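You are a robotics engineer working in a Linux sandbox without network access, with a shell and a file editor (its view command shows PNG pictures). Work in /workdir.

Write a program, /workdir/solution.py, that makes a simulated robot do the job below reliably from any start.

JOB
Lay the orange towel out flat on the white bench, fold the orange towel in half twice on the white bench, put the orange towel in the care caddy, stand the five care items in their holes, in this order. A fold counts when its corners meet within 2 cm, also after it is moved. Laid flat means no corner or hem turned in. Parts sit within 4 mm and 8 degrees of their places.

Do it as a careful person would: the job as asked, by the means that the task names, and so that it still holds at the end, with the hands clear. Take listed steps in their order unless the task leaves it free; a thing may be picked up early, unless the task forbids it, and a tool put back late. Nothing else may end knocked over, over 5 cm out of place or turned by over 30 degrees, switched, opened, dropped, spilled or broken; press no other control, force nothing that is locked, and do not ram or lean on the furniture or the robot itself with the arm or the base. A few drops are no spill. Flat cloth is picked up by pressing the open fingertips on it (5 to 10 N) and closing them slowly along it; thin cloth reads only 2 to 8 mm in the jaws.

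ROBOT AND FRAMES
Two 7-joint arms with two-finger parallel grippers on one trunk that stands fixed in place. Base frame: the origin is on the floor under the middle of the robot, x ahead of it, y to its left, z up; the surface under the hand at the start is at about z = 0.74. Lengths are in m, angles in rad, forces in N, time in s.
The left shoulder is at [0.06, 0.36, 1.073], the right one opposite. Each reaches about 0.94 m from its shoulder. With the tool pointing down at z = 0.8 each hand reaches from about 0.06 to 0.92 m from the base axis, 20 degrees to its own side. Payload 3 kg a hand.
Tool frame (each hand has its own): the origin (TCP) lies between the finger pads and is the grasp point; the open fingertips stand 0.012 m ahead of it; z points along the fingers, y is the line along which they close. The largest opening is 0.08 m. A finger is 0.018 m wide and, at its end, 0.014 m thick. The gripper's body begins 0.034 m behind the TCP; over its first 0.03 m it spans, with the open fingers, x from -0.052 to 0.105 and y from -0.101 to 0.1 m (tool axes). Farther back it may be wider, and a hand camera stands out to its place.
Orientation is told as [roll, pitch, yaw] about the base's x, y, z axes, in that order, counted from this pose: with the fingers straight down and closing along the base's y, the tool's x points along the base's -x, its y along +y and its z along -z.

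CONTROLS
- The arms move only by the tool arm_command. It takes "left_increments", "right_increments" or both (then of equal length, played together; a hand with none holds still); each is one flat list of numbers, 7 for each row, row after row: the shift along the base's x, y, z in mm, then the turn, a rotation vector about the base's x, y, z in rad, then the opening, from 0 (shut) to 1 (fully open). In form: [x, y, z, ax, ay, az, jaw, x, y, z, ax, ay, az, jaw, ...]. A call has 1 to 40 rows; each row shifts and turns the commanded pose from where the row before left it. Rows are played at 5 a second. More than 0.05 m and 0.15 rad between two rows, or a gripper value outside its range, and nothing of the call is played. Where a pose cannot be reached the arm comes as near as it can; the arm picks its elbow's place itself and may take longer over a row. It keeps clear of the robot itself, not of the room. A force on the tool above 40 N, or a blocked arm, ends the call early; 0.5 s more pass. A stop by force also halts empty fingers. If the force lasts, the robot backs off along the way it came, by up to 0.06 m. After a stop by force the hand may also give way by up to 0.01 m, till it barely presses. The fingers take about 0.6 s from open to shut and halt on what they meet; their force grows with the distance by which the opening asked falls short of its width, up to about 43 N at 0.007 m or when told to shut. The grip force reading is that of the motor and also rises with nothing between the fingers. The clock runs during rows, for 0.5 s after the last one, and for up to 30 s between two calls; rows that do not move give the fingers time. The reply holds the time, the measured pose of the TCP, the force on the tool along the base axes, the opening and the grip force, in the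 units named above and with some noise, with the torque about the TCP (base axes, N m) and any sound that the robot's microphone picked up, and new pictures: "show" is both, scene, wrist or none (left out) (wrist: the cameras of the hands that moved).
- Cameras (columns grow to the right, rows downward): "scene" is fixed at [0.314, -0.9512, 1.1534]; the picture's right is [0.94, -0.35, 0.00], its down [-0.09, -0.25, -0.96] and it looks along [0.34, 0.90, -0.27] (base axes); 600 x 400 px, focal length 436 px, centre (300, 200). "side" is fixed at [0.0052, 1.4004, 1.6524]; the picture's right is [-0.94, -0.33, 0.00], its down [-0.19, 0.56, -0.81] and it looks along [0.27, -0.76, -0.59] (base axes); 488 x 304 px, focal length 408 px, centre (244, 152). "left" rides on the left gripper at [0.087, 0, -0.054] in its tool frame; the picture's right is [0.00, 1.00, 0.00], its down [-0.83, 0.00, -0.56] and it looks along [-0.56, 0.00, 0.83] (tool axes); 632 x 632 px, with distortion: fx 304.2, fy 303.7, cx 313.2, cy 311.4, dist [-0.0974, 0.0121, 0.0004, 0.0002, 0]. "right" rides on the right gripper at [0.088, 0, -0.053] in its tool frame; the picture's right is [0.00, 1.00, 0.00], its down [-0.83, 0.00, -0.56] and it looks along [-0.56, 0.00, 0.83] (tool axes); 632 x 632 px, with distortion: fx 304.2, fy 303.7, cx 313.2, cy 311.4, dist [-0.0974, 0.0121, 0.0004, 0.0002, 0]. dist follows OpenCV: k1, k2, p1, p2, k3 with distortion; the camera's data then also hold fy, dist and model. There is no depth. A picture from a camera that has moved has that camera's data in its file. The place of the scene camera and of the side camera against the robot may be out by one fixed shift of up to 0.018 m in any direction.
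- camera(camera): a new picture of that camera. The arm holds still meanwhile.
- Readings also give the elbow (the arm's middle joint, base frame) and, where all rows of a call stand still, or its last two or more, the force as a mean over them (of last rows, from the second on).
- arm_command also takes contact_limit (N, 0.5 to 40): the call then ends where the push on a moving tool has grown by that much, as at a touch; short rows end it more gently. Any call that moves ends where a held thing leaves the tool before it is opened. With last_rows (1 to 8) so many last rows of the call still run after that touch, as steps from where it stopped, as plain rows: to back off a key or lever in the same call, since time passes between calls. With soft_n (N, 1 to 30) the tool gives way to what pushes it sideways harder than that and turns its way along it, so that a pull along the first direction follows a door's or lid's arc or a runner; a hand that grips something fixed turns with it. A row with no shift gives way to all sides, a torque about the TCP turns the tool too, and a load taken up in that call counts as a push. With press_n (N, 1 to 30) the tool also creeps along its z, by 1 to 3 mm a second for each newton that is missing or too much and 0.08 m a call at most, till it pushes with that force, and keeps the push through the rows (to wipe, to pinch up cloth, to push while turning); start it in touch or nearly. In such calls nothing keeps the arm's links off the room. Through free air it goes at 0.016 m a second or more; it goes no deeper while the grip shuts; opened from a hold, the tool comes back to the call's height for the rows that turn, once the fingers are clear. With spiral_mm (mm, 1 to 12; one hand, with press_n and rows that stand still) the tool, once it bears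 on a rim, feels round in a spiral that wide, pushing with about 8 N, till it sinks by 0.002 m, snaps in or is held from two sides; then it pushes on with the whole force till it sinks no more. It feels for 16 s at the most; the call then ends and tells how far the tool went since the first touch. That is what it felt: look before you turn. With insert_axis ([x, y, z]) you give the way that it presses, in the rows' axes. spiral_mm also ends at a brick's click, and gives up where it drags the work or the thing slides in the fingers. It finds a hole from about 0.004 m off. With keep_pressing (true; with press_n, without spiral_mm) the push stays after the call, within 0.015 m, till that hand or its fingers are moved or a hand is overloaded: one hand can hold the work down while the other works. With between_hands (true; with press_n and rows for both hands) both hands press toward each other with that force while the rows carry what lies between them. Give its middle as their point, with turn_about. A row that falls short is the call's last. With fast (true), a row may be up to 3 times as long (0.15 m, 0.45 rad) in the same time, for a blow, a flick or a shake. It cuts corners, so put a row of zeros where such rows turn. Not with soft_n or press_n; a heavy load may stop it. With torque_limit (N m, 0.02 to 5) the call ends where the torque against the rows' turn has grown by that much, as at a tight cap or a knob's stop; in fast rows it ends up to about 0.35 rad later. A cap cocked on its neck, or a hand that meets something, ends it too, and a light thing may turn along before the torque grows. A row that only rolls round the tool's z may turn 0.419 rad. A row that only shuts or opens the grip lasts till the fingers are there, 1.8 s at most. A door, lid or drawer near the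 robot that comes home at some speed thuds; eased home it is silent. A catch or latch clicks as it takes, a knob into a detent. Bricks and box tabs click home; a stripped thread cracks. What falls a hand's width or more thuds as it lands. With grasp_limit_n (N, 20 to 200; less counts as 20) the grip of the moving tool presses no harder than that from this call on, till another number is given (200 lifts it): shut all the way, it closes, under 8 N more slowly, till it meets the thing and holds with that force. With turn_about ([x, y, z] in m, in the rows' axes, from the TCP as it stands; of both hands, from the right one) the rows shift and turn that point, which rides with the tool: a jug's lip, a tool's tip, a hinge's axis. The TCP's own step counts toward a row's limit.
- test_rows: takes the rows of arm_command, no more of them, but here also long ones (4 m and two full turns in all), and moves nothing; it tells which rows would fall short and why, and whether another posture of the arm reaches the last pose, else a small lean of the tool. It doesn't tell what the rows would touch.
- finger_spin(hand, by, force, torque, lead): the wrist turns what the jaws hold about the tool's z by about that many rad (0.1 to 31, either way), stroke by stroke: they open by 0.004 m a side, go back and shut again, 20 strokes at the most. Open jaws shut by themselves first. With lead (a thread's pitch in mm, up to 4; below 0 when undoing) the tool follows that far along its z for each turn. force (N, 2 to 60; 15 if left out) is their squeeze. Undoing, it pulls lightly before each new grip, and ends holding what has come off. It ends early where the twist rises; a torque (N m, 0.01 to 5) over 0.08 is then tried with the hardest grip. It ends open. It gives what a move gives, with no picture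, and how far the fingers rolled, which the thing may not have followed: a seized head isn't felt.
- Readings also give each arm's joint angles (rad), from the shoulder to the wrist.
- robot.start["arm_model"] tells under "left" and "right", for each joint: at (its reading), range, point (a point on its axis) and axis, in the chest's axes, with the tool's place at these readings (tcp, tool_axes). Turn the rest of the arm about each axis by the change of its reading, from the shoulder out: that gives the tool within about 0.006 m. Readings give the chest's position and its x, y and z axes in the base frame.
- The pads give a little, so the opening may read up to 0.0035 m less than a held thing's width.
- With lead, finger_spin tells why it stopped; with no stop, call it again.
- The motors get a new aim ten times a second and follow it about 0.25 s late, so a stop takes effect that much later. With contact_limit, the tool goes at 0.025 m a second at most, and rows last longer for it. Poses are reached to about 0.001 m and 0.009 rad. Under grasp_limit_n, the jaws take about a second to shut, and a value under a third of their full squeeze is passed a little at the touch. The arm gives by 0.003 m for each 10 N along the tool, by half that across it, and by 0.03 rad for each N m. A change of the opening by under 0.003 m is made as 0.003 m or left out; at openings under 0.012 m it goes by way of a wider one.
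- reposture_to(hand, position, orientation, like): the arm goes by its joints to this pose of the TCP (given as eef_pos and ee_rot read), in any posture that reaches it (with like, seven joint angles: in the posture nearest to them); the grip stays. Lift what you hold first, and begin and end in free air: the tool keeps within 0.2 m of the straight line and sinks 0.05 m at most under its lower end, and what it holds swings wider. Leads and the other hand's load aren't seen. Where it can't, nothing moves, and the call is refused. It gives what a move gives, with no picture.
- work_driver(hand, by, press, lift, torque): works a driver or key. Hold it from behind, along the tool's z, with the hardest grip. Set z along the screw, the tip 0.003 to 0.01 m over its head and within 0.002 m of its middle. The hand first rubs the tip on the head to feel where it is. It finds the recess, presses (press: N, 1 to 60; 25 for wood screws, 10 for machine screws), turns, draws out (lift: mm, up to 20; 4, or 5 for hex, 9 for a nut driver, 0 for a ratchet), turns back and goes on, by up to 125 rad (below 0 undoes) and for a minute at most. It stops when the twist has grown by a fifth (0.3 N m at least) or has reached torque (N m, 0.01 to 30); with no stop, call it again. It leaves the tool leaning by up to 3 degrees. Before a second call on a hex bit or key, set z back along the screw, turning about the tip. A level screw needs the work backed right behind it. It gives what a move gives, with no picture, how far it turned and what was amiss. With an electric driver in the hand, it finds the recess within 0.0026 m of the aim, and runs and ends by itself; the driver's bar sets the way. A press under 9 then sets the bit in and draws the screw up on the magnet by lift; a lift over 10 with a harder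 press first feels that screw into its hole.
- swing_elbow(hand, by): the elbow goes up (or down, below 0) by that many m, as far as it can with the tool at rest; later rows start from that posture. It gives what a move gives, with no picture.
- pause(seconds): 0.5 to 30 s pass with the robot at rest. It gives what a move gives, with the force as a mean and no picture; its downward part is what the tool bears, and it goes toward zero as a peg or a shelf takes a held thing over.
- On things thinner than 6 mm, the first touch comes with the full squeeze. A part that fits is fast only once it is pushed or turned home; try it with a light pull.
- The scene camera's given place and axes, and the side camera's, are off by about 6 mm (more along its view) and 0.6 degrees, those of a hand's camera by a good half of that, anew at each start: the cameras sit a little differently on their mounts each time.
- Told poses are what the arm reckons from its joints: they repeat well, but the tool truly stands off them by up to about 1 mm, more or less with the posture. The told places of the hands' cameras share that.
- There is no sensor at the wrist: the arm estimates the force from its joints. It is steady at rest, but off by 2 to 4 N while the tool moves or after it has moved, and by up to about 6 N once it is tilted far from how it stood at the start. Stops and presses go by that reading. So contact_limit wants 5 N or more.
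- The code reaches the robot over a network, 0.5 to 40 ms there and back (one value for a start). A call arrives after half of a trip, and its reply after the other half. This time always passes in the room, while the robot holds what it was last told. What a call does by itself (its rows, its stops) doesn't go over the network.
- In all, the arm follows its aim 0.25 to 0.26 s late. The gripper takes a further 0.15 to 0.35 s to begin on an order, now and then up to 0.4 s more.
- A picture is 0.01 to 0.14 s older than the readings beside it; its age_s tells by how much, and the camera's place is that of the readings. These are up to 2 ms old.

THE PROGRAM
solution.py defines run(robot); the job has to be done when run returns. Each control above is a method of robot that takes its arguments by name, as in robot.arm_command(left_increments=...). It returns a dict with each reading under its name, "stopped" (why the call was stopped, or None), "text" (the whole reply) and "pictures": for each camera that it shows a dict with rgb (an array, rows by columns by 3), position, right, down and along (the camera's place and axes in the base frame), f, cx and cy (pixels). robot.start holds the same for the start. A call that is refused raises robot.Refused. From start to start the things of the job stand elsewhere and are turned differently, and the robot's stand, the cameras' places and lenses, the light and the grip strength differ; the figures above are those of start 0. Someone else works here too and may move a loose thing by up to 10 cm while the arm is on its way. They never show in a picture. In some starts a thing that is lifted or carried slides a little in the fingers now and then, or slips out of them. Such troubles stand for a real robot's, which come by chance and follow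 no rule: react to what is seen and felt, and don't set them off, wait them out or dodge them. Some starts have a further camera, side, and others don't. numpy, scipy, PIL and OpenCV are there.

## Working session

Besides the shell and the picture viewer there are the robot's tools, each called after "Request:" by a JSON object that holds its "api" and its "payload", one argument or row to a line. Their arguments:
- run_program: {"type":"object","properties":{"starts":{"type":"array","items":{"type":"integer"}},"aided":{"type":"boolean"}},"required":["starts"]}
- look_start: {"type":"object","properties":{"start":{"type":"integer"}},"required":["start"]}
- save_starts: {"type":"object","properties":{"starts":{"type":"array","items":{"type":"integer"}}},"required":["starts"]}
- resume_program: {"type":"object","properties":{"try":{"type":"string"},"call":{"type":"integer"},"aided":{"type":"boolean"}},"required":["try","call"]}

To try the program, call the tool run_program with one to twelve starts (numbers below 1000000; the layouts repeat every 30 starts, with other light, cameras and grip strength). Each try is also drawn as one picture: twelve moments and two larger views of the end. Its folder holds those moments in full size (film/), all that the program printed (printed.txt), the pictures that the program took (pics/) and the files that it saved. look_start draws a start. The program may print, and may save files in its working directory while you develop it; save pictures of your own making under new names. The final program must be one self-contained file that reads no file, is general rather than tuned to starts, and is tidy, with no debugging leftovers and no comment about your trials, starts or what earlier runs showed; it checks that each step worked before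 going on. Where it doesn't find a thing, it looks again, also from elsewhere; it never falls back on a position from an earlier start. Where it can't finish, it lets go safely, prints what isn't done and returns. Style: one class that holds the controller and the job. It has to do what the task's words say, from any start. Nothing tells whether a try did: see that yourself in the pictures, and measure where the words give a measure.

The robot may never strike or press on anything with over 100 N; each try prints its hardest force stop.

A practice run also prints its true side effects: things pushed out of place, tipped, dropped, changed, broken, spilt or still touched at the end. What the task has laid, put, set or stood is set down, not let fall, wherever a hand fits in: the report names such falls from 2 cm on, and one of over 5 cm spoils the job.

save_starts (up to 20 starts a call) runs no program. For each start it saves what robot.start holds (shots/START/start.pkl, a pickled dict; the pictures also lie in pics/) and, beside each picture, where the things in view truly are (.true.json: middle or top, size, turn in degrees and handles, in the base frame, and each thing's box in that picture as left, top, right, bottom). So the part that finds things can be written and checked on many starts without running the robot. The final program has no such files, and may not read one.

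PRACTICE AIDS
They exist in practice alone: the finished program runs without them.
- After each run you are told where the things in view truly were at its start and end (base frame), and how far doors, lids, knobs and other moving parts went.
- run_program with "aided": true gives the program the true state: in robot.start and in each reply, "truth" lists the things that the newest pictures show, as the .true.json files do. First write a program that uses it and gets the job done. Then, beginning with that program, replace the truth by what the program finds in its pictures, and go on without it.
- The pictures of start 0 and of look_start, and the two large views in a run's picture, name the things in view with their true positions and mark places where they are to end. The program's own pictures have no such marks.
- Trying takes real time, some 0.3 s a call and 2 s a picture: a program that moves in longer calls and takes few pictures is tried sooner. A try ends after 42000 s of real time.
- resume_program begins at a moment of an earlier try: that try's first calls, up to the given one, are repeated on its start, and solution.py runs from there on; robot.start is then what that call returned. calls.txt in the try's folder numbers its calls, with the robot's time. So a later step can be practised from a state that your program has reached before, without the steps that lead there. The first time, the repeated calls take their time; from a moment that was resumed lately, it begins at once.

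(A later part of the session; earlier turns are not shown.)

View /workdir/v/a.png

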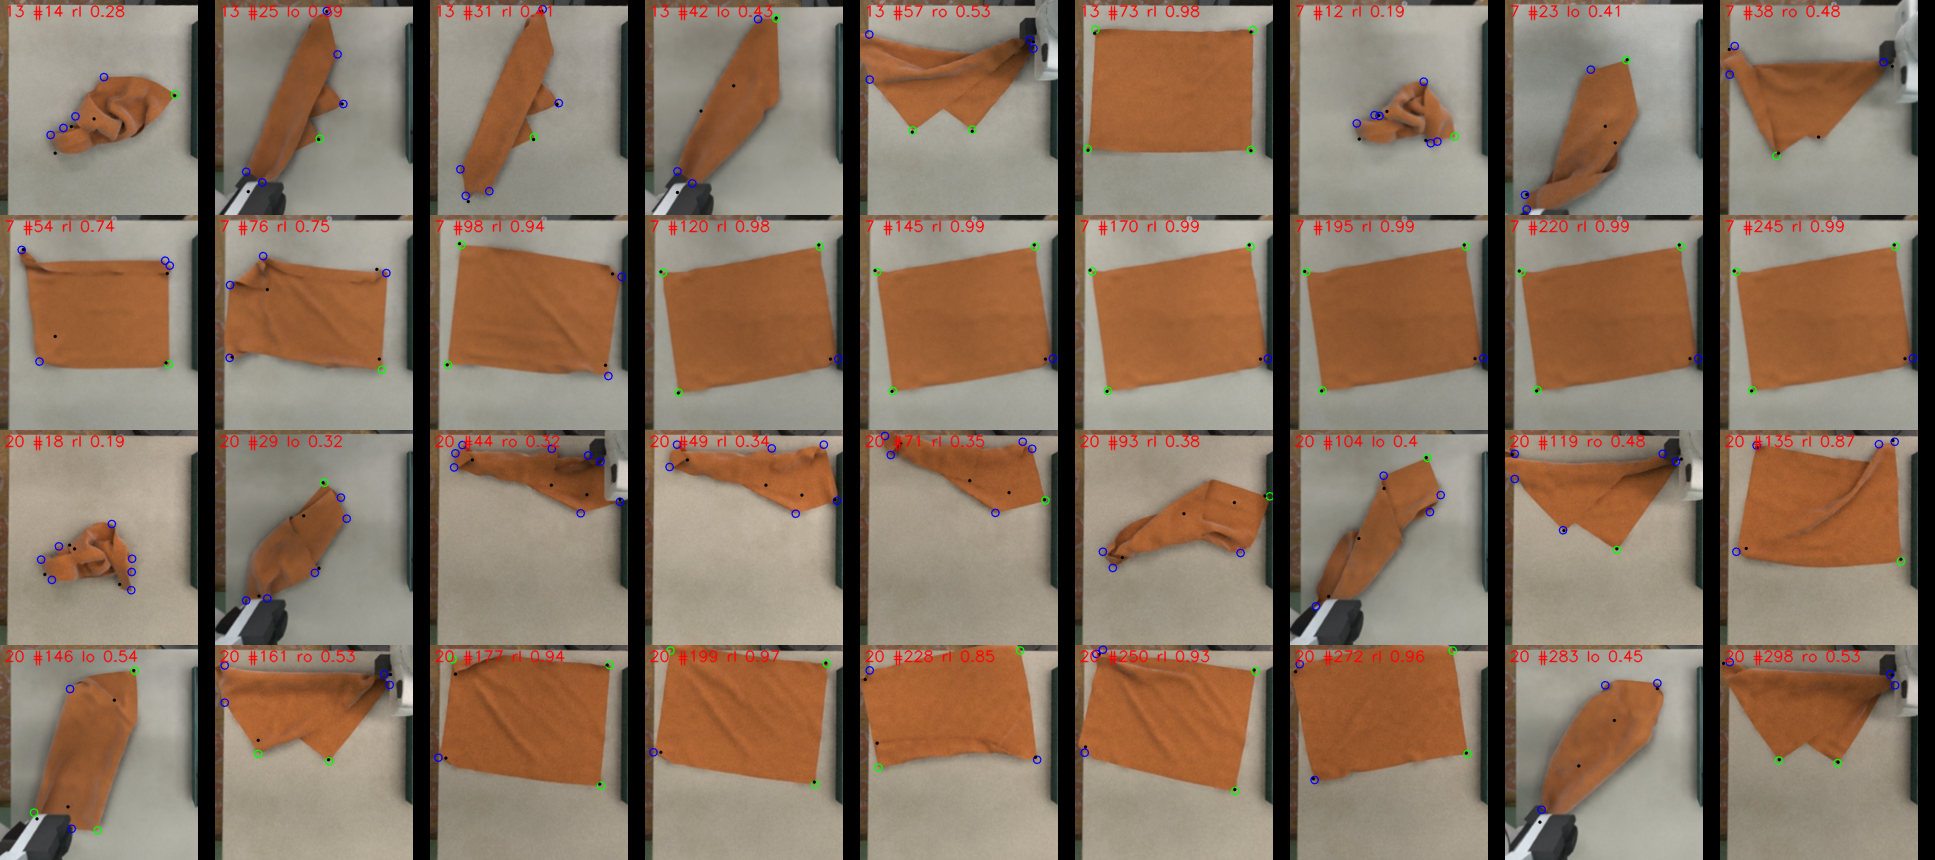

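```bash
cd /workdir/dev; ls; wc -l p*.py hooks.py; cat p0_head.py p1_motion.py
```

```text
base.py
build.sh
e1.py
e10.py
e2.py
e3.py
e4.py
e5.py
e6.py
e7.py
e8.py
e9.py
hooks.py
job.py
lg.py
mem.py
mont.py
old_p2_v1.txt
p0_head.py
p1_motion.py
p2_towel.py
p9_tail.py
seq.py
show.py
t1.py
t2.py
t3.py
util.py
vis.py
   75 p0_head.py
  244 p1_motion.py
  296 p2_towel.py
    7 p9_tail.py
   71 hooks.py
  693 total
"""Lay the orange towel flat, fold it twice, put it in the care caddy, and stand the care items in their holes."""
from itertools import permutations

import cv2
import numpy as np
from scipy.ndimage import gaussian_filter1d
from scipy.spatial.transform import Rotation

HANDS = ("left", "right")
OTHER = {"left": "right", "right": "left"}
SIDE = {"left": 1.0, "right": -1.0}
DOWN = np.diag([-1.0, 1.0, -1.0])       # tool axes with the fingers straight down
OPEN = 0.08                             # widest opening of the jaws
TIP = 0.012                             # fingertips ahead of the TCP
BENCH_Z = 0.74
PIXEL = 0.001                           # cell of the top-down maps

TOWEL_LONG, TOWEL_SHORT = 0.378, 0.27
FROM_CORNER, FROM_HEM = 0.016, 0.012    # where a corner is pinched
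SWEEP = 0.045                           # an opened hand brushes this far over the hem that it held

CADDY_SIZE = (0.316, 0.236)
CADDY_HEIGHT = 0.036


def unit(v):
    v = np.asarray(v, float)
    return v / max(np.linalg.norm(v), 1e-9)


def dist(a, b):
    return float(np.linalg.norm(np.asarray(a) - np.asarray(b)))


def cross(a, b):
    return a[..., 0] * b[..., 1] - a[..., 1] * b[..., 0]


def perp(v):
    return np.array([-v[1], v[0]])


def heading(v):
    return float(np.arctan2(v[1], v[0]))


def toward(angle):
    return np.array([np.cos(angle), np.sin(angle)])


def wrap(angle, period=2 * np.pi):
    return (angle + period / 2) % period - period / 2


def pose(xy, z, yaw=0.0, lean=(0.0, 0.0)):
    """A tool pose: place, the way the fingers lean (a level vector, its length in rad) and yaw."""
    return np.array([xy[0], xy[1], z, lean[0], lean[1], yaw], float)


def axes_of(p):
    return (Rotation.from_rotvec([p[4], -p[3], 0]) * Rotation.from_rotvec([0, 0, p[5]])).as_matrix() @ DOWN


class CaddyJob:
    def __init__(self, robot):
        self.robot = robot
        self.state = dict(robot.start)
        self.jaw = {h: min(self.width(h), OPEN) for h in HANDS}
        self.shoulder = {h: np.add(self.state["chest position"], robot.start["arm_model"][h]["point"][1])
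                         for h in HANDS}
        self.mount = {h: np.zeros(3) for h in HANDS}    # true less told place of a hand camera, in its own axes
        self.twist = {h: 0.0 for h in HANDS}            # yaw of a hand less the heading of the hem that it holds
        self.near_x = self.right_y = None               # edges of the bench
        self.caddy = None

    # ------------------------------------------------------------------ moving

    def call(self, control, **arguments):
        reply = getattr(self.robot, control)(**arguments)
        self.state.update(reply)
        return reply

    def width(self, hand):
        return self.state[hand + "_gripper_width"]

    def azimuth(self, hand, xy):
        return heading(np.asarray(xy[:2]) - self.shoulder[hand][:2])

    def middle_yaw(self, hand, xy):
        """The yaw at which the last joint stands in the middle of its range."""
        return self.azimuth(hand, xy) - SIDE[hand] * np.pi / 4

    def here(self, hand):
        place = np.array(self.state[hand + "_eef_pos"], float)
        axes = Rotation.from_euler("xyz", self.state[hand + "_ee_rot"]).as_matrix() @ DOWN
        lean = unit(axes[:2, 2]) * np.arccos(np.clip(-axes[2, 2], -1, 1))
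        upright = Rotation.from_rotvec([-lean[1], lean[0], 0]).as_matrix() @ axes
        middle = self.middle_yaw(hand, place)
        return pose(place, place[2], middle + wrap(heading(-upright[:2, 0]) - middle), lean)

    def yaw_for(self, hand, xy, closing, like=None):
        """The yaw that closes the jaws along a line: of the two, the one nearer to `like`."""
        like = self.azimuth(hand, xy) if like is None else like
        return like + wrap(heading(closing) - np.pi / 2 - like, np.pi)

    def allowed_yaw(self, hand, xy, yaw):
        middle = self.middle_yaw(hand, xy)
        return float(np.clip(yaw, middle - 2.5, middle + 2.5))

    def stretch(self, hand, xy, z, lean=0.0):
        """Distance from shoulder to wrist with the fingers leaning outward by that angle."""
        out = dist(xy[:2], self.shoulder[hand][:2]) - 0.207 * np.sin(lean) - 0.088 * np.cos(lean)
        up = z - self.shoulder[hand][2] + 0.207 * np.cos(lean) - 0.088 * np.sin(lean)
        return float(np.hypot(out, up))

    def reaches(self, hand, xy):
        """Whether the hand can stand upright on the bench there."""
        return 0.215 < self.stretch(hand, xy, BENCH_Z + TIP) < 0.708

    def aloft(self, hand, xy, z, yaw, lean=0.0):
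        """A pose in the air, leaning as far as the reach needs."""
        limit = 0.675 if z > BENCH_Z + 0.06 else 0.708
        while lean < 0.7 and self.stretch(hand, xy, z, lean) > limit:
            lean += 0.02
        while lean > -0.5 and self.stretch(hand, xy, z, lean) < 0.225:
            lean -= 0.02
        return pose(xy, z, self.allowed_yaw(hand, xy, yaw), lean * toward(self.azimuth(hand, xy)))

    def play(self, rows, **options):
        """Plays rows for one or both hands; False if a call was stopped."""
        for hand in rows:
            rows[hand] = [[*row[:6], min(row[6] / OPEN, 1.0)] for row in rows[hand]]
        for first in range(0, len(next(iter(rows.values()))), 40):
            lists = {h + "_increments": [float(v) for row in rows[h][first:first + 40] for v in row] for h in rows}
            if self.call("arm_command", **lists, **options)["stopped"]:
                return False
        return True

    def move(self, paths, step=0.045, rest=0, **options):
        """Takes hands through equally many poses each, in step; True if they all arrived."""
        rows = {h: [] for h in paths}
        at = {h: self.here(h) for h in paths}
        for goals in zip(*paths.values()):
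            legs = {h: goal - at[h] for h, goal in zip(paths, goals)}
            count = max(max(np.linalg.norm(d[:3]) / step, (np.linalg.norm(d[3:5]) + abs(d[5])) / 0.14)
                        for d in legs.values())
            count = max(int(np.ceil(count)), 1)
            for h, leg in legs.items():
                for _ in range(count):
                    before, at[h] = at[h], at[h] + leg / count
                    turn = Rotation.from_matrix(axes_of(at[h]) @ axes_of(before).T).as_rotvec()
                    rows[h].append([*(1000 * leg[:3] / count), *turn, self.jaw[h]])
        for h in paths:
            rows[h] += [[0] * 6 + [self.jaw[h]]] * rest
        return self.play(rows, **options) and all(
            dist(self.here(h)[:3], at[h][:3]) < 0.01 and dist(self.here(h)[3:], at[h][3:]) < 0.1 for h in paths)

    def go(self, hand, *poses, **options):
        return self.move({hand: poses}, **options)

    def raised(self, hand, by):
        return self.here(hand) + [0, 0, by, 0, 0, 0]

    def travel(self, hand, goal, height=BENCH_Z + 0.18):
        """Up to a safe height, across, and down to the goal."""
        start = self.here(hand)
        over = max(height, min(start[2], goal[2]))
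        poses = [goal]
        if dist(start[:2], goal[:2]) > 0.03:
            poses = [np.r_[p[:2], over, p[3:]] for p in (start, goal) if p[2] < over - 0.005] + poses
        return self.go(hand, *poses)

    def set_jaws(self, hands, opening, rest=1):
        for hand in hands:
            self.jaw[hand] = opening
        self.play({hand: [[0] * 6 + [opening]] * (1 + rest) for hand in hands})

    def park(self, hand):
        """Takes a hand up and to its own side, out of the other's way."""
        self.travel(hand, pose((0.42, 0.30 if hand == "left" else -0.52), 1.1))

    # ------------------------------------------------------------------ seeing

    def snap(self, hand):
        picture = dict(self.call("camera", camera=hand)["pictures"][hand])
        picture["axes"] = np.array([picture["right"], picture["down"], picture["along"]], float)
        picture["position"] = picture["position"] + self.mount[hand] @ picture["axes"]
        picture["lens"] = np.array([[picture["f"], 0, picture["cx"] - 0.5],
                                    [0, picture.get("fy", picture["f"]), picture["cy"] - 0.5], [0, 0, 1]])
        picture["dist"] = np.array(picture.get("dist", np.zeros(5)), float)
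        return picture

    def look_down(self, hand, xy, height):
        """A picture from above, with the point in the middle of the part that the fingers leave free."""
        self.jaw[hand] = OPEN
        self.travel(hand, pose((xy[0] + 0.06, xy[1]), BENCH_Z + height - 0.03, 0.0, (-0.3, 0.0)))
        return self.snap(hand)

    @staticmethod
    def project(picture, points):
        """Pixels of points in the base frame; far outside the picture for those that it cannot show."""
        local = (np.asarray(points, float) - picture["position"]) @ picture["axes"].T
        depth = np.maximum(local[..., 2], 1e-3)
        x, y = local[..., 0] / depth, local[..., 1] / depth
        k1, k2, p1, p2, k3 = picture["dist"]
        r2 = np.minimum(x * x + y * y, 3.5)
        gain = 1 + r2 * (k1 + r2 * (k2 + r2 * k3))
        u = x * gain + 2 * p1 * x * y + p2 * (r2 + 2 * x * x)
        v = y * gain + 2 * p2 * x * y + p1 * (r2 + 2 * y * y)
        lens = picture["lens"]
        return np.stack([lens[0, 0] * u + lens[0, 2], lens[1, 1] * v + lens[1, 2]], -1)

    @staticmethod
    def sight_lines(picture, pixels):
        """Directions of pixels in the camera's axes, at unit depth."""
        flat = cv2.undistortPointsIter(np.array(pixels, float).reshape(-1, 1, 2), picture["lens"], picture["dist"],
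                                       None, None, (cv2.TERM_CRITERIA_COUNT, 30, 0))[:, 0]
        return np.c_[flat, np.ones(len(flat))]

    def top_down(self, picture, low, high, z, image=None):
        """The picture laid on a level plane between two corners: rows run along x, columns along y."""
        x, y = np.meshgrid(np.arange(low[0], high[0], PIXEL), np.arange(low[1], high[1], PIXEL), indexing="ij")
        pixels = self.project(picture, np.stack([x, y, np.full_like(x, z)], -1)).astype(np.float32)
        return cv2.remap(picture["rgb"] if image is None else image, pixels[..., 0], pixels[..., 1], cv2.INTER_LINEAR)

    @staticmethod
    def largest(mask):
        count, labels, stats, _ = cv2.connectedComponentsWithStats(mask.astype(np.uint8))
        return labels == 1 + np.argmax(stats[1:, 4]) if count > 1 else np.zeros(mask.shape, bool)

    @staticmethod
    def opened(mask, size):
        disc = cv2.getStructuringElement(cv2.MORPH_ELLIPSE, (size, size))
        return cv2.morphologyEx(mask.astype(np.uint8), cv2.MORPH_OPEN, disc) > 0

    @staticmethod
    def closed(mask, size):
        disc = cv2.getStructuringElement(cv2.MORPH_ELLIPSE, (size, size))
        return cv2.morphologyEx(mask.astype(np.uint8), cv2.MORPH_CLOSE, disc) > 0

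    def calibrate(self, hand, picture):
        """Finds how the camera sits on its mount from where it shows the black pads of the open fingers."""
        value = cv2.GaussianBlur(picture["rgb"], (0, 0), 1).max(2).astype(float)
        pads = []
        for left in (110, 370):
            window = value[350:510, left:left + 160]
            dark, light = np.percentile(window, [5, 50])
            rows, columns = np.nonzero(self.largest(self.opened(window < 0.6 * dark + 0.4 * light, 5)))
            pads.append((left + columns.mean(), 350 + rows.mean(), len(rows)))
        pads = np.array(pads)
        lines = self.sight_lines(picture, pads[:, :2])
        spacing = lines[1, 0] - lines[0, 0]
        fill = pads[:, 2] / spacing ** 2 / (picture["f"] / 304.2) ** 2
        if np.abs(fill / 3400 - 1).max() > 0.1 or abs(lines[1, 1] - lines[0, 1]) > 0.02:
            return False
        self.mount[hand] = 0.094 * np.array([0.0, 0.417, 1.0]) - 0.094 * 0.945 / spacing * lines.mean(0)
        return True

    def find_bench(self, picture):
        """The near and the right edge of the bench top."""
        low = np.array([0.1, -0.85])
        view = cv2.GaussianBlur(self.top_down(picture, low, (0.8, 0.0), BENCH_Z), (0, 0), 1.5).astype(float) + 1
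        value = view.mean(2)
        tint = view / value[..., None]
        pale = (value > 0.8 * np.percentile(value, 85)) & (np.ptp(tint, axis=2) < 0.35)
        white, level = np.median(tint[pale], axis=0), np.median(value[pale])
        top = self.largest(self.opened((np.abs(tint - white).max(2) < 0.09) & (value > 0.62 * level), 15))
        across, along = top.sum(1) > 100, top.sum(0) > 100
        if not (across.any() and along.any()):
            return False
        self.near_x = low[0] + PIXEL * np.percentile(top[:, along].argmax(0), 30)
        self.right_y = low[1] + PIXEL * np.percentile(top[across].argmax(1), 30)
        return True

    def find_caddy(self, picture):
        """Middle and direction of the caddy, from the teal that the picture shows both at its foot and at its rim."""
        low, high = np.array([self.near_x, self.right_y]), (self.near_x + 0.7, self.right_y + 1.0)
        rgb = cv2.GaussianBlur(picture["rgb"], (0, 0), 0.8).astype(float) + 3
        rgb *= 150 / np.median(rgb[:380][rgb[:380].mean(2) > np.percentile(rgb[:380].mean(2), 60)], axis=0)
        teal = (rgb[..., 1] > 1.17 * rgb[..., 0]) & (rgb[..., 1] > 0.85 * rgb[..., 2]) & (rgb[..., 0] < 100)
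        tray = self.closed(self.largest(self.opened(teal, 3)), 5) | self.opened(rgb.max(2) < 75, 3)
        tray[380:] = False
        tray = (255 * tray).astype(np.uint8)
        both = [self.top_down(picture, low, high, BENCH_Z + z, tray) > 127 for z in (0.0, CADDY_HEIGHT)]
        cells = np.argwhere(self.largest(self.opened(self.closed(both[0] & both[1], 9), 15)))
        if len(cells) < 100:
            return False
        middle, sides, angle = cv2.minAreaRect(cells.astype(np.float32))
        if np.abs(PIXEL * np.sort(sides)[::-1] - CADDY_SIZE).max() > 0.015:
            return False
        angle = wrap(np.radians(angle) + (0 if sides[0] > sides[1] else np.pi / 2), np.pi)
        self.caddy = {"middle": low + PIXEL * np.array(middle), "along": toward(angle)}
        return True

    def caddy_point(self, along, across):
        return self.caddy["middle"] + along * self.caddy["along"] + across * perp(self.caddy["along"])

    def wall_y(self):
        """How far the caddy stands out to the right."""
        return min(self.caddy_point(s * CADDY_SIZE[0] / 2, -CADDY_SIZE[1] / 2)[1] for s in (-1, 1))

    def survey(self):
        """Calibrates both hand cameras and finds the bench and the caddy."""
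        self.park("left")
        for xy in ((0.5, -0.27), (0.45, -0.35), (0.55, -0.15)):
            picture = self.look_down("right", xy, 0.5)
            if self.calibrate("right", picture) and self.find_bench(self.snap("right")):
                break
        else:
            raise RuntimeError("the bench was not found")
        self.park("right")
        for dx, dy in ((0.2, 0.55), (0.25, 0.45), (0.15, 0.65), (0.3, 0.35)):
            picture = self.look_down("left", (self.near_x + dx, self.right_y + dy), 0.45)
            if self.calibrate("left", picture) and self.find_caddy(self.snap("left")):
                break
        else:
            raise RuntimeError("the caddy was not found")
        self.park("left")
```

```bash
cd /workdir/dev; cat p2_towel.py p9_tail.py
```

```text
    # ------------------------------------------------------------------ the towel in pictures

    def outline(self, picture, around=None, radius=1.0):
        """The towel's outline on the bench as points a millimetre apart, or None."""
        low = np.array([self.near_x + 0.003, self.right_y + 0.003])
        high = np.array([self.near_x + 0.77, self.caddy["middle"][1] + 0.1])
        if around is not None:
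            low, high = np.maximum(low, around - radius), np.minimum(high, around + radius)
        if (high - low).min() < 0.01:
            return None
        view = self.top_down(picture, low, high, BENCH_Z + 0.002).astype(np.float32) + 4
        red, green, blue = cv2.GaussianBlur(view, (0, 0), 0.7).transpose(2, 0, 1)
        cloth = self.largest(self.opened((red > 1.25 * green) & (red > 1.55 * blue) & (green > 0.9 * blue), 3))
        if cloth.sum() < 400:
            return None
        contours = cv2.findContours(cloth.astype(np.uint8), cv2.RETR_EXTERNAL, cv2.CHAIN_APPROX_NONE)[0]
        points = gaussian_filter1d(low + PIXEL * max(contours, key=len)[:, 0, ::-1], 1.5, axis=0, mode="wrap")
        points = np.vstack([points, points[:1]])
        run = np.r_[0, np.cumsum(np.linalg.norm(np.diff(points, axis=0), axis=1))]
        marks = np.arange(0, run[-1], 0.001)
        points = np.c_[np.interp(marks, run, points[:, 0]), np.interp(marks, run, points[:, 1])]
        return points if cross(points, np.roll(points, -1, 0)).sum() > 0 else points[::-1]

    @staticmethod
    def tip_at(outline, index):
        """Describes the outline at a vertex: the two edges that meet there, and how much like a bare corner it is."""
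        edges = []
        for way in (1, -1):
            points = outline[(index + way * np.arange(400)) % len(outline)]
            middle = points[6:38].mean(0)
            direction = np.linalg.svd(points[6:38] - middle, full_matrices=False)[2][0]
            direction *= np.sign(direction @ (middle - points[0]))
            length = 20
            while length < 390 and np.abs(cross(points[5:length + 5] - points[5], unit(
                    points[length + 4] - points[5]))).max() < 0.0018 + 2e-5 * length:
                length += 3
            edges.append((middle, direction, length / 1000))
        (m1, d1, l1), (m2, d2, l2) = edges
        angle = np.degrees(np.arccos(np.clip(d1 @ d2, -1, 1)))
        point = m1 + d1 * cross(m2 - m1, d2) / cross(d1, d2) if 40 < angle < 140 else outline[index]
        blunt = np.linalg.norm(outline - point, axis=1).min()
        fault = abs(angle - 90) / 8 + max(blunt - 0.003, 0) / 0.002 + max(0.06 - min(l1, l2), 0) / 0.02
        if blunt > 0.005:
            point = outline[index]
        return {"index": index, "point": point, "edges": (d1, d2), "lengths": (l1, l2), "inward": unit(d1 + d2), "angle": angle,
                "fault": fault, "clean": fault < 1.6}

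    def tips(self, outline):
        """All places where the outline turns sharply outward."""
        ahead, behind = np.roll(outline, -16, 0) - outline, outline - np.roll(outline, 16, 0)
        turn = np.arctan2(cross(behind, ahead), (behind * ahead).sum(1))
        peak = np.max([np.roll(turn, k) for k in range(-18, 19)], axis=0)
        return [self.tip_at(outline, i) for i in np.flatnonzero((turn >= peak) & (turn > 0.6))]

    def look_at_towel(self, hand="right"):
        """The whole outline from above, looking from other places if it isn't seen."""
        near, left = self.place_for_towel()
        middle = np.array([near + 0.18, left - 0.21] if hand == "right" else [near + 0.1, left - 0.06])
        for shift in ((0.0, 0.0), (0.12, 0.0), (0.03, 0.15)):
            outline = self.outline(self.look_down(hand, middle + shift, 0.5 if hand == "right" else 0.4))
            if outline is not None:
                return outline
        raise RuntimeError("the towel was not found")

    def place_for_towel(self):
        """Where the near hem and the left edge of the flat towel go: on the bench, and in reach of both hands."""
        left = self.wall_y() - min(0.04, 0.55 * (self.wall_y() - self.right_y - TOWEL_LONG))
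        near = self.near_x + 0.015
        while self.stretch("right", (near, left - TOWEL_LONG + FROM_CORNER), BENCH_Z + TIP) < 0.235:
            near += 0.005
        return near, left

    def flat_corners(self, outline):
        """The four corners if the towel lies flat with nothing turned in, else None."""
        corners = [tip for tip in self.tips(outline) if tip["angle"] < 125]
        area = cross(outline, np.roll(outline, -1, 0)).sum() / 2
        if len(corners) != 4 or area < 0.95 * TOWEL_LONG * TOWEL_SHORT or not all(c["clean"] for c in corners):
            return None
        return corners

    def best_hem(self, outline):
        """The ends of the long hem that suits the two hands best, or None."""
        tips = [tip for tip in self.tips(outline) if tip["angle"] > 68]
        best, best_score = None, -np.inf
        for first, second in permutations(tips, 2):
            chord = second["point"] - first["point"]
            arc = np.roll(outline, -first["index"], 0)[:(second["index"] - first["index"]) % len(outline)]
            length = np.linalg.norm(chord)
            least = TOWEL_LONG - (0.03 if first["clean"] and second["clean"] else 0.09)
            if not least < length < TOWEL_LONG + 0.02 or np.abs(cross(arc - arc[0], unit(chord))).max() > 0.03:
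                continue
            ends = dict(zip(HANDS, (second, first) if chord[1] > 0 else (first, second)))
            score = 40 * length - sum(min(tip["fault"], 3) for tip in (first, second))
            if score > best_score and abs(unit(chord)[1]) > 0.6 and all(
                    self.can_pinch(h, *self.grip_at(ends[h], ends[OTHER[h]]["point"])) for h in HANDS):
                best, best_score = ends, score
        return best

    # ------------------------------------------------------------------ handling cloth

    def holds_cloth(self, hand):
        return self.jaw[hand] == 0 and self.width(hand) > 0.0012

    @staticmethod
    def grip_at(tip, partner=None):
        """Where to pinch a tip, and the line that the jaws then close on: a hem, or the middle of a narrow tip."""
        if tip["angle"] < 68:
            return tip["point"] + 0.028 * tip["inward"], tip["inward"]
        merits = tip["lengths"] if partner is None else [edge @ (partner - tip["point"]) for edge in tip["edges"]]
        along = tip["edges"][int(np.argmax(merits))]
        inside = perp(along) * np.sign(perp(along) @ tip["inward"])
        return tip["point"] + FROM_CORNER * along + FROM_HEM * inside, along

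    def can_pinch(self, hand, spot, along):
        """Whether the hand gets there, with both fingers on the bench and clear of the caddy."""
        for side in (-1, 1):
            finger = spot + side * 0.027 * perp(along)
            offset = finger - self.caddy["middle"]
            local = np.abs([offset @ self.caddy["along"], cross(self.caddy["along"], offset)])
            if (local < np.divide(CADDY_SIZE, 2) + 0.016).all():
                return False
        return self.reaches(hand, spot) and spot[0] > self.near_x + 0.005 and spot[1] > self.right_y + 0.005

    def facing(self, hand, xy, along):
        """The yaw at which the hem in a hand's jaws runs that way."""
        middle = self.middle_yaw(hand, xy)
        return self.allowed_yaw(hand, xy, middle + wrap(heading(along) + self.twist[hand] - middle))

    def hover(self, hand, spot, along):
        self.twist[hand] = 0.0 if abs(wrap(heading(along) - self.middle_yaw(hand, spot))) < 2.3 else np.pi
        self.jaw[hand] = 0.04
        return self.travel(hand, self.aloft(hand, spot, BENCH_Z + 0.1, self.facing(hand, spot, along)), BENCH_Z + 0.15)

    def pinch(self, hand, spot, opening=0.04):
        """Presses the open fingertips on the cloth, closes them slowly along it and lifts it a little."""
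        self.jaw[hand] = opening
        yaw = self.here(hand)[5]
        if not self.go(hand, pose(spot, BENCH_Z + 0.055, yaw), pose(spot, BENCH_Z + TIP + 0.011, yaw), step=0.02):
            self.let_go([hand])
            return False
        steps = [opening] * 4 + list(np.linspace(opening, 0.008, 4)[1:])
        self.play({hand: [[0] * 6 + [gap] for gap in steps]}, press_n=8)
        self.set_jaws([hand], 0.0)
        self.go(hand, self.raised(hand, 0.02), step=0.01, rest=1)
        if not self.holds_cloth(hand):
            self.let_go([hand])
        return self.holds_cloth(hand)

    def let_go(self, hands):
        self.set_jaws(hands, 0.045)
        self.move({h: [self.aloft(h, self.here(h), self.here(h)[2] + 0.09, self.here(h)[5])] for h in hands}, step=0.03)

    def take_tip(self, hand, tip, partner=None):
        """Pinches the cloth at a tip of its outline, after a close look to see that the tip is still there."""
        spot, along = self.grip_at(tip, partner)
        if not self.hover(hand, spot, along):
            return False
        for deeper in (0.0, 0.008, 0.018):
            outline = self.outline(self.snap(hand), tip["point"], 0.08)
            if outline is None or np.linalg.norm(outline - tip["point"], axis=1).min() > 0.03:
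                return False
            for seen in self.tips(outline):
                if (dist(seen["point"], tip["point"]) < 0.02 and seen["inward"] @ tip["inward"] > 0.95
                        and max(seen["fault"], tip["fault"]) < 3):
                    spot, tip = spot + seen["point"] - tip["point"], dict(tip, point=seen["point"])
                    break
            at = spot + deeper * tip["inward"]
            if self.can_pinch(hand, at, along) and self.pinch(hand, at):
                return True
        return False

    def shake(self, hands):
        """Shakes the hanging towel out, so that bent hems and corners fall straight, and lets it come to rest."""
        strokes = [-70, 0] + [140, 0, -140, 0] * 2 + [120, 0, -80, 0, 30] + [0] * 14
        self.play({h: [[dx, 0, 0, 0, 0, 0, 0] for dx in strokes] for h in hands}, fast=True)
        return all(self.holds_cloth(h) for h in hands)

    def put_down(self):
        """Lowers whatever cloth the hands still hold on the free part of the bench, and lets go."""
        near, left = self.place_for_towel()
        hands = [h for h in HANDS if self.jaw[h] == 0]
        spots = {"left": (near + 0.05, left - 0.05), "right": (near + 0.05, left - 0.3)}
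        high = [h for h in hands if self.holds_cloth(h)]
        if any(self.here(h)[2] > BENCH_Z + 0.06 for h in high):
            self.move({h: [self.aloft(h, spots[h], BENCH_Z + 0.035, self.here(h)[5])] for h in high}, step=0.03)
        if hands:
            self.let_go(hands)

    def trail(self, length):
        """The right hand lets the towel hang and draws it out so that its lowest corner lies before the left hand."""
        near, left = self.place_for_towel()
        start = np.array([near - 0.01, left - 0.06])
        way = unit((0.42, self.right_y + 0.06 - start[1]))
        end = start + (length + 0.05) * way
        yaw = self.facing("right", end, -way)
        top = BENCH_Z + 0.54
        if not (self.go("right", self.aloft("right", self.here("right"), top - 0.1, self.here("right")[5]),
                        self.aloft("right", (0.5, left - 0.19), top, yaw)) and self.shake(["right"])):
            return False
        path = [(start, top - 0.02), (start, BENCH_Z + TIP + length + 0.02), (end, BENCH_Z + 0.04)]
        return self.go("right", *[self.aloft("right", xy, z, yaw) for xy, z in path],
                       step=0.03) and self.holds_cloth("right")

    def spread(self, span, drop, way=-1, height=0.035):
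        """Both hands lift the towel `span` apart so that it hangs by `drop`, shake it out and lay it along x."""
        near, left = self.place_for_towel()
        y = {"left": left - FROM_CORNER, "right": left - FROM_CORNER - span}
        end = near + (SWEEP if way < 0 else TOWEL_SHORT - SWEEP)
        start = max(end - way * (drop + 0.06), 0.29)

        def carry(*points, **options):
            return self.move({h: [self.aloft(h, (x, y[h]), BENCH_Z + z, self.facing(h, (end, y[h]), (0, -SIDE[h])))
                                  for x, z in points] for h in HANDS}, **options)

        self.move({h: [self.aloft(h, self.here(h), BENCH_Z + 0.15, self.here(h)[5])] for h in HANDS})
        if not (carry((0.47, drop + 0.12)) and self.shake(HANDS)):
            return False
        carry((start, drop + 0.09), (start, drop + 0.04), step=0.03, rest=4)
        return carry((end - way * 0.02, 0.04), (end, height), step=0.025) and all(self.holds_cloth(h) for h in HANDS)

    def sweep_off(self, hands, way):
        """Opens the hands on the bench and brushes the hem that stood between their fingers down flat."""
        self.set_jaws(hands, 0.025)
        ends = {h: self.here(h)[:2] + SWEEP * np.asarray(way) for h in hands}
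        self.move({h: [self.aloft(h, ends[h], BENCH_Z + z, self.here(h)[5]) for z in (TIP + 0.0035, 0.05, 0.1)]
                   for h in hands}, step=0.012)

    def lay_by_hem(self, span, way):
        if self.spread(span, TOWEL_SHORT - 0.015, way, TIP + 0.005):
            self.sweep_off(HANDS, (way, 0))

    def long_hem_end(self, outline):
        """The tip at the other end of the long hem that starts in the left hand, or None."""
        anchor = self.here("left")[:2]
        best, best_score = None, -np.inf
        for tip in self.tips(outline):
            offset = anchor - tip["point"]
            length = np.linalg.norm(offset)
            if (tip["angle"] > 60 and TOWEL_LONG - 0.11 < length < TOWEL_LONG and offset[0] < -0.1 and offset[1] > 0.17
                    and max(edge @ unit(offset) for edge in tip["edges"]) > np.cos(0.35)
                    and self.can_pinch("right", *self.grip_at(tip, anchor))):
                score = 40 * length - min(tip["fault"], 3)
                if score > best_score:
                    best, best_score = tip, score
        return best

    def open_out(self, outline):
        """From any heap: the right hand draws a corner out for the left, and then finds the long hem's other end."""
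        middle = outline.mean(0)
        tips = [tip for tip in self.tips(outline) if self.can_pinch("right", *self.grip_at(tip))]
        tips.sort(key=lambda tip: min(tip["fault"], 3) - 15 * dist(tip["point"], middle))
        if not any(self.take_tip("right", tip) for tip in tips[:2]):
            return
        length = 0.44
        for _ in range(2):
            if not self.trail(length):
                return
            held = self.here("right")[:2]
            tips = self.tips(self.look_at_towel("left"))
            length = max(dist(tip["point"], held) for tip in tips)
            tips = [tip for tip in tips if dist(tip["point"], held) > length - 0.07
                    and self.can_pinch("left", *self.grip_at(tip, held))]
            if tips:
                break
            self.park("left")
        else:
            return
        tip = min(tips, key=lambda tip: min(tip["fault"], 4) - 40 * dist(tip["point"], held))
        if not self.take_tip("left", tip, held) or not self.spread(min(dist(self.here("left")[:2], held), 0.41), 0.25):
            return
        self.let_go(["right"])
        tip = self.long_hem_end(self.look_at_towel())
        if tip is not None and self.take_tip("right", tip, self.here("left")[:2]):
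            self.lay_by_hem(dist(self.here("left")[:3], self.here("right")[:3]), -1)

    def lay_flat(self):
        relaid = 0
        for _ in range(10):
            self.put_down()
            self.park("left")
            outline = self.look_at_towel()
            corners = self.flat_corners(outline)
            if corners:
                return corners
            ends = self.best_hem(outline) if relaid < 4 else None
            if ends is None:
                relaid = 0
                self.open_out(outline)
            elif all(self.take_tip(h, ends[h], ends[OTHER[h]]["point"]) for h in HANDS[::-1]):
                span = dist(self.here("left")[:2], self.here("right")[:2])
                if all(tip["clean"] for tip in ends.values()):
                    span = TOWEL_LONG - 2 * FROM_CORNER
                self.lay_by_hem(span, 1 if relaid % 2 else -1)
                relaid += 1
        raise RuntimeError("the towel could not be laid flat")

    def run(self):
        self.survey()
        self.lay_flat()


def run(robot):
    CaddyJob(robot).run()
```

```bash
cd /workdir/dev; cat hooks.py build.sh seq.py show.py lg.py util.py
```

```text
# ======== development wrapper ========
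import pickle, time, sys, traceback
np.set_printoptions(precision=3, suppress=True, linewidth=200)
LOG = open('log.txt', 'w')
def log(*a): print(*a, file=LOG, flush=True)
def short(v):
        if 'rgb' in v: return '<pic>'
        if 'fault' in v: return 'tip%s a%.0f f%.1f l%.3f/%.3f' % (v['point'], v['angle'], v['fault'], *v['lengths'])
        return '{' + ', '.join('%s: %s' % (k, short(x)) for k, x in v.items()) + '}'
    if isinstance(v, np.ndarray): return str(v) if v.size < 13 else '<%s>' % (v.shape,)
    if isinstance(v, (list, tuple)): return '(' + ', '.join(short(x) for x in v) + ')'
    if isinstance(v, float): return '%.4f' % v
    return str(v)
class Dev(CaddyJob):
    n = 0; calls = 0; truth = None; t0 = time.time()
    def __init__(self, robot):
        if 'arm_model' not in robot.start:
            robot.start['arm_model'] = {h: {'point': [[0.06, 0.36 * SIDE[h], 0]] * 2} for h in HANDS}
        CaddyJob.__init__(self, robot)
        if 'MEM' in globals() and robot.start['time_s'] > 1:
            self.__dict__.update({k: v for k, v in pickle.loads(MEM).items() if k not in ('jaw', 'n', 'calls')})
            self.calls = CALLS
            self.jaw = {h: 0.0 if self.width(h) < 0.012 else min(self.width(h), OPEN) for h in HANDS}
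    def view(self, cam, name):
        p = self.call('camera', camera=cam)['pictures'][cam]; self.n += 1
        cv2.imwrite('my_%03d_%s_%s.png' % (self.n, cam, name), p['rgb'][:, :, ::-1]); t = self.thing('orange towel')
        log('   VIEW', self.n, '#%d' % self.calls, cam, name, t and (t['own_corners'], t['lies_open']))
    def call(self, control, **a):
        r = CaddyJob.call(self, control, **a); self.calls += 1; s = self.state
        if r.get('truth'): self.truth = r['truth']
        if control != 'camera':
            hs = [h for h in HANDS if h + '_increments' in a or a.get('hand') == h] or HANDS
            opt = {k: v for k, v in a.items() if 'increments' not in k}
            log('      #%d t=%.1f' % (self.calls, s['time_s']), *['%s%s F%s w%.4f g%.0f' % (h[0], self.here(h), s[h + '_force'], self.width(h), s[h + '_gripper_force']) for h in hs], opt or '')
            ex = [l for l in r['text'].split('\n') if l.strip() and not l.startswith(('time_s', 'left_', 'right_', 'chest ', 'left joints allow', 'right joints allow', 'stops so far'))]
            if ex: log('      TEXT', ex)
        return r
    def thing(self, name):
        l = [x for x in (self.truth or []) if x['name'] == name]
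        return l[-1] if l else None
    def snap(self, hand):
        p = CaddyJob.snap(self, hand); self.n += 1; f = sys._getframe(1)
        while f.f_code.co_name in ('look_down', 'w', 'look_at_towel', '<listcomp>'): f = f.f_back
        q = dict(p); q['rgb'] = cv2.imencode('.png', p['rgb'])[1]
        pickle.dump(dict(pic=q, truth=self.truth, hand=hand, poses={h: self.here(h) for h in HANDS}, widths={h: self.width(h) for h in HANDS},
                         mem={k: v for k, v in self.__dict__.items() if k not in ('robot', 'state', 'truth')}), open('my_%03d_%s_%s.pkl' % (self.n, hand[0], f.f_code.co_name), 'wb'))
        t = self.thing('orange towel')
        log('   PIC', self.n, '#%d' % self.calls, hand, f.f_code.co_name, t and (t['own_corners'], t['lies_open']))
        return p
def traced(name):
    fn = getattr(CaddyJob, name)
    def w(self, *a, **k):
        quiet = name in QUIET
        if not quiet: log('>', name, *[short(x) for x in a], short(k) if k else '')
        r = fn(self, *a, **k)
        log('<', name, short(r), *(['w=%.4f' % self.width(a[0])] if name == 'pinch' else []), *([] if quiet else ['t=%.0f #%d real=%.0f' % (self.state['time_s'], self.calls, time.time() - self.t0)]))
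        return r
    setattr(Dev, name, w)
QUIET = 'long_hem_end best_hem flat_corners calibrate find_bench find_caddy'.split()
for _n in QUIET + 'trail open_out spread take_tip pinch lay_flat'.split() + globals().get('MORE', []):
    if hasattr(CaddyJob, _n): traced(_n)
def run(robot):
    job = Dev(robot)
    try:
        globals().get('experiment', Dev.run)(job)
    except Exception:
        log(traceback.format_exc()); print(traceback.format_exc().strip().split('\n')[-1])
    log('END', short({k: v for k, v in job.__dict__.items() if k in ('mount', 'near_x', 'right_y', 'caddy')}))
#!/bin/bash
# build.sh [experiment.py|-] [RUN CALL]  |  build.sh final
cd /workdir/dev
cat p[0-9]_*.py > job.py
if [ "$1" = final ]; then cp job.py ../solution.py; else
  cat job.py hooks.py > ../solution.py
  if [ -n "$1" -a "$1" != - ]; then cat $1 >> ../solution.py; fi
  if [ -n "$2" ]; then python3 mem.py $2 $3 >> ../solution.py; fi
fi
python3 -m py_compile ../solution.py && echo built; date
from util import *
import re
# seq.py run... : one line of small top-down pictures per overview look
ims=[];lab=[]
W=int(sys.argv[2]); cols=int(sys.argv[1])
for r in sys.argv[3:]:
    for f in files(r+'/my_*.pkl'):
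        if re.search('survey|take_tip|genexpr',f): continue
        d=load(f); j=d['job']; low=np.array([j.near_x-.01,j.right_y-.02]); im=j.top_down(d['pic'],low,low+[.52,.48],.742).copy()
        px=lambda p:tuple(int(v) for v in ((np.array(p[:2])-low)*1000)[::-1])
        ol=j.outline(d['pic'])
        if ol is not None:
            for t in j.tips(ol): cv2.circle(im,px(t['point']),9,(0,255,0) if t['clean'] else (0,0,255),2)
        t=d['T'].get('orange towel')
        if t:
            for c in t['own_corners']: cv2.circle(im,px(c),4,(0,0,0),-1)
        ims.append(im[:,:,::-1].copy()); lab.append('%s #%d %s%s %s'%(r.split('start')[1],j.calls,d['hand'][0],os.path.basename(f)[9],t['lies_open'] if t else ''))
mont(ims,'/workdir/v/a.png',cols,W,lab); print(len(ims))
from util import *
# show.py cols w [o] patterns : raw pictures, or top-down with tips when 'o' is given
a=sys.argv[3:]; o=a[0]=='o'; ims=[];lab=[]
for f in files(*a[o:]):
    if f.endswith('.png'): ims.append(cv2.imread(f)); lab.append(f[-30:]); continue
    d=load(f); im=d['pic']['rgb']; j=d['job']
    if o and j.caddy:
        low=np.array([j.near_x-.02,j.right_y-.03]); im=j.top_down(d['pic'],low,low+[.62,.56],.742).copy()
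        px=lambda p:tuple(int(v) for v in ((np.array(p[:2])-low)*1000)[::-1])
        ol=j.outline(d['pic'])
        if ol is not None:
            for t in j.tips(ol):
                cv2.circle(im,px(t['point']),7,(0,255,0) if t['clean'] else (0,0,255),1)
        if 'orange towel' in d['T']:
            for c in d['T']['orange towel']['own_corners']: cv2.circle(im,px(c),2,(0,0,0),-1)
    ims.append(im[:,:,::-1].copy()); lab.append(d['name'])
mont(ims,'/workdir/v/a.png',int(sys.argv[1]),int(sys.argv[2]),lab); print(len(ims))
import sys,re
for l in open(sys.argv[1]):
    if re.search(sys.argv[2],l):
        l=re.sub(r'real=\d+ ','',l.rstrip()); print(l[:int(sys.argv[3]) if len(sys.argv)>3 else 170])
import sys,glob,pickle,os,cv2,numpy as np
sys.path.insert(0,'/workdir/dev')
from mont import mont
from job import *
np.set_printoptions(precision=4,suppress=True,linewidth=200)
def load(f):
    d=pickle.load(open(f,'rb')); d['pic']['rgb']=cv2.imdecode(d['pic']['rgb'],1)
    j=CaddyJob.__new__(CaddyJob); j.__dict__.update(d['mem']); d['job']=j; d['name']=f.split('/')[-2].replace('start','s')+' '+os.path.basename(f)[3:-4]
    d['T']={x['name']:x for x in (d['truth'] or [])}
    return d
def files(*pats):
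    return [f for p in pats for f in sorted(glob.glob('/workdir/runs/'+p))]
```

```bash
cd /workdir/dev; python3 seq.py 9 215 015_start0 015_start2 015_start8
```

```text
62
```

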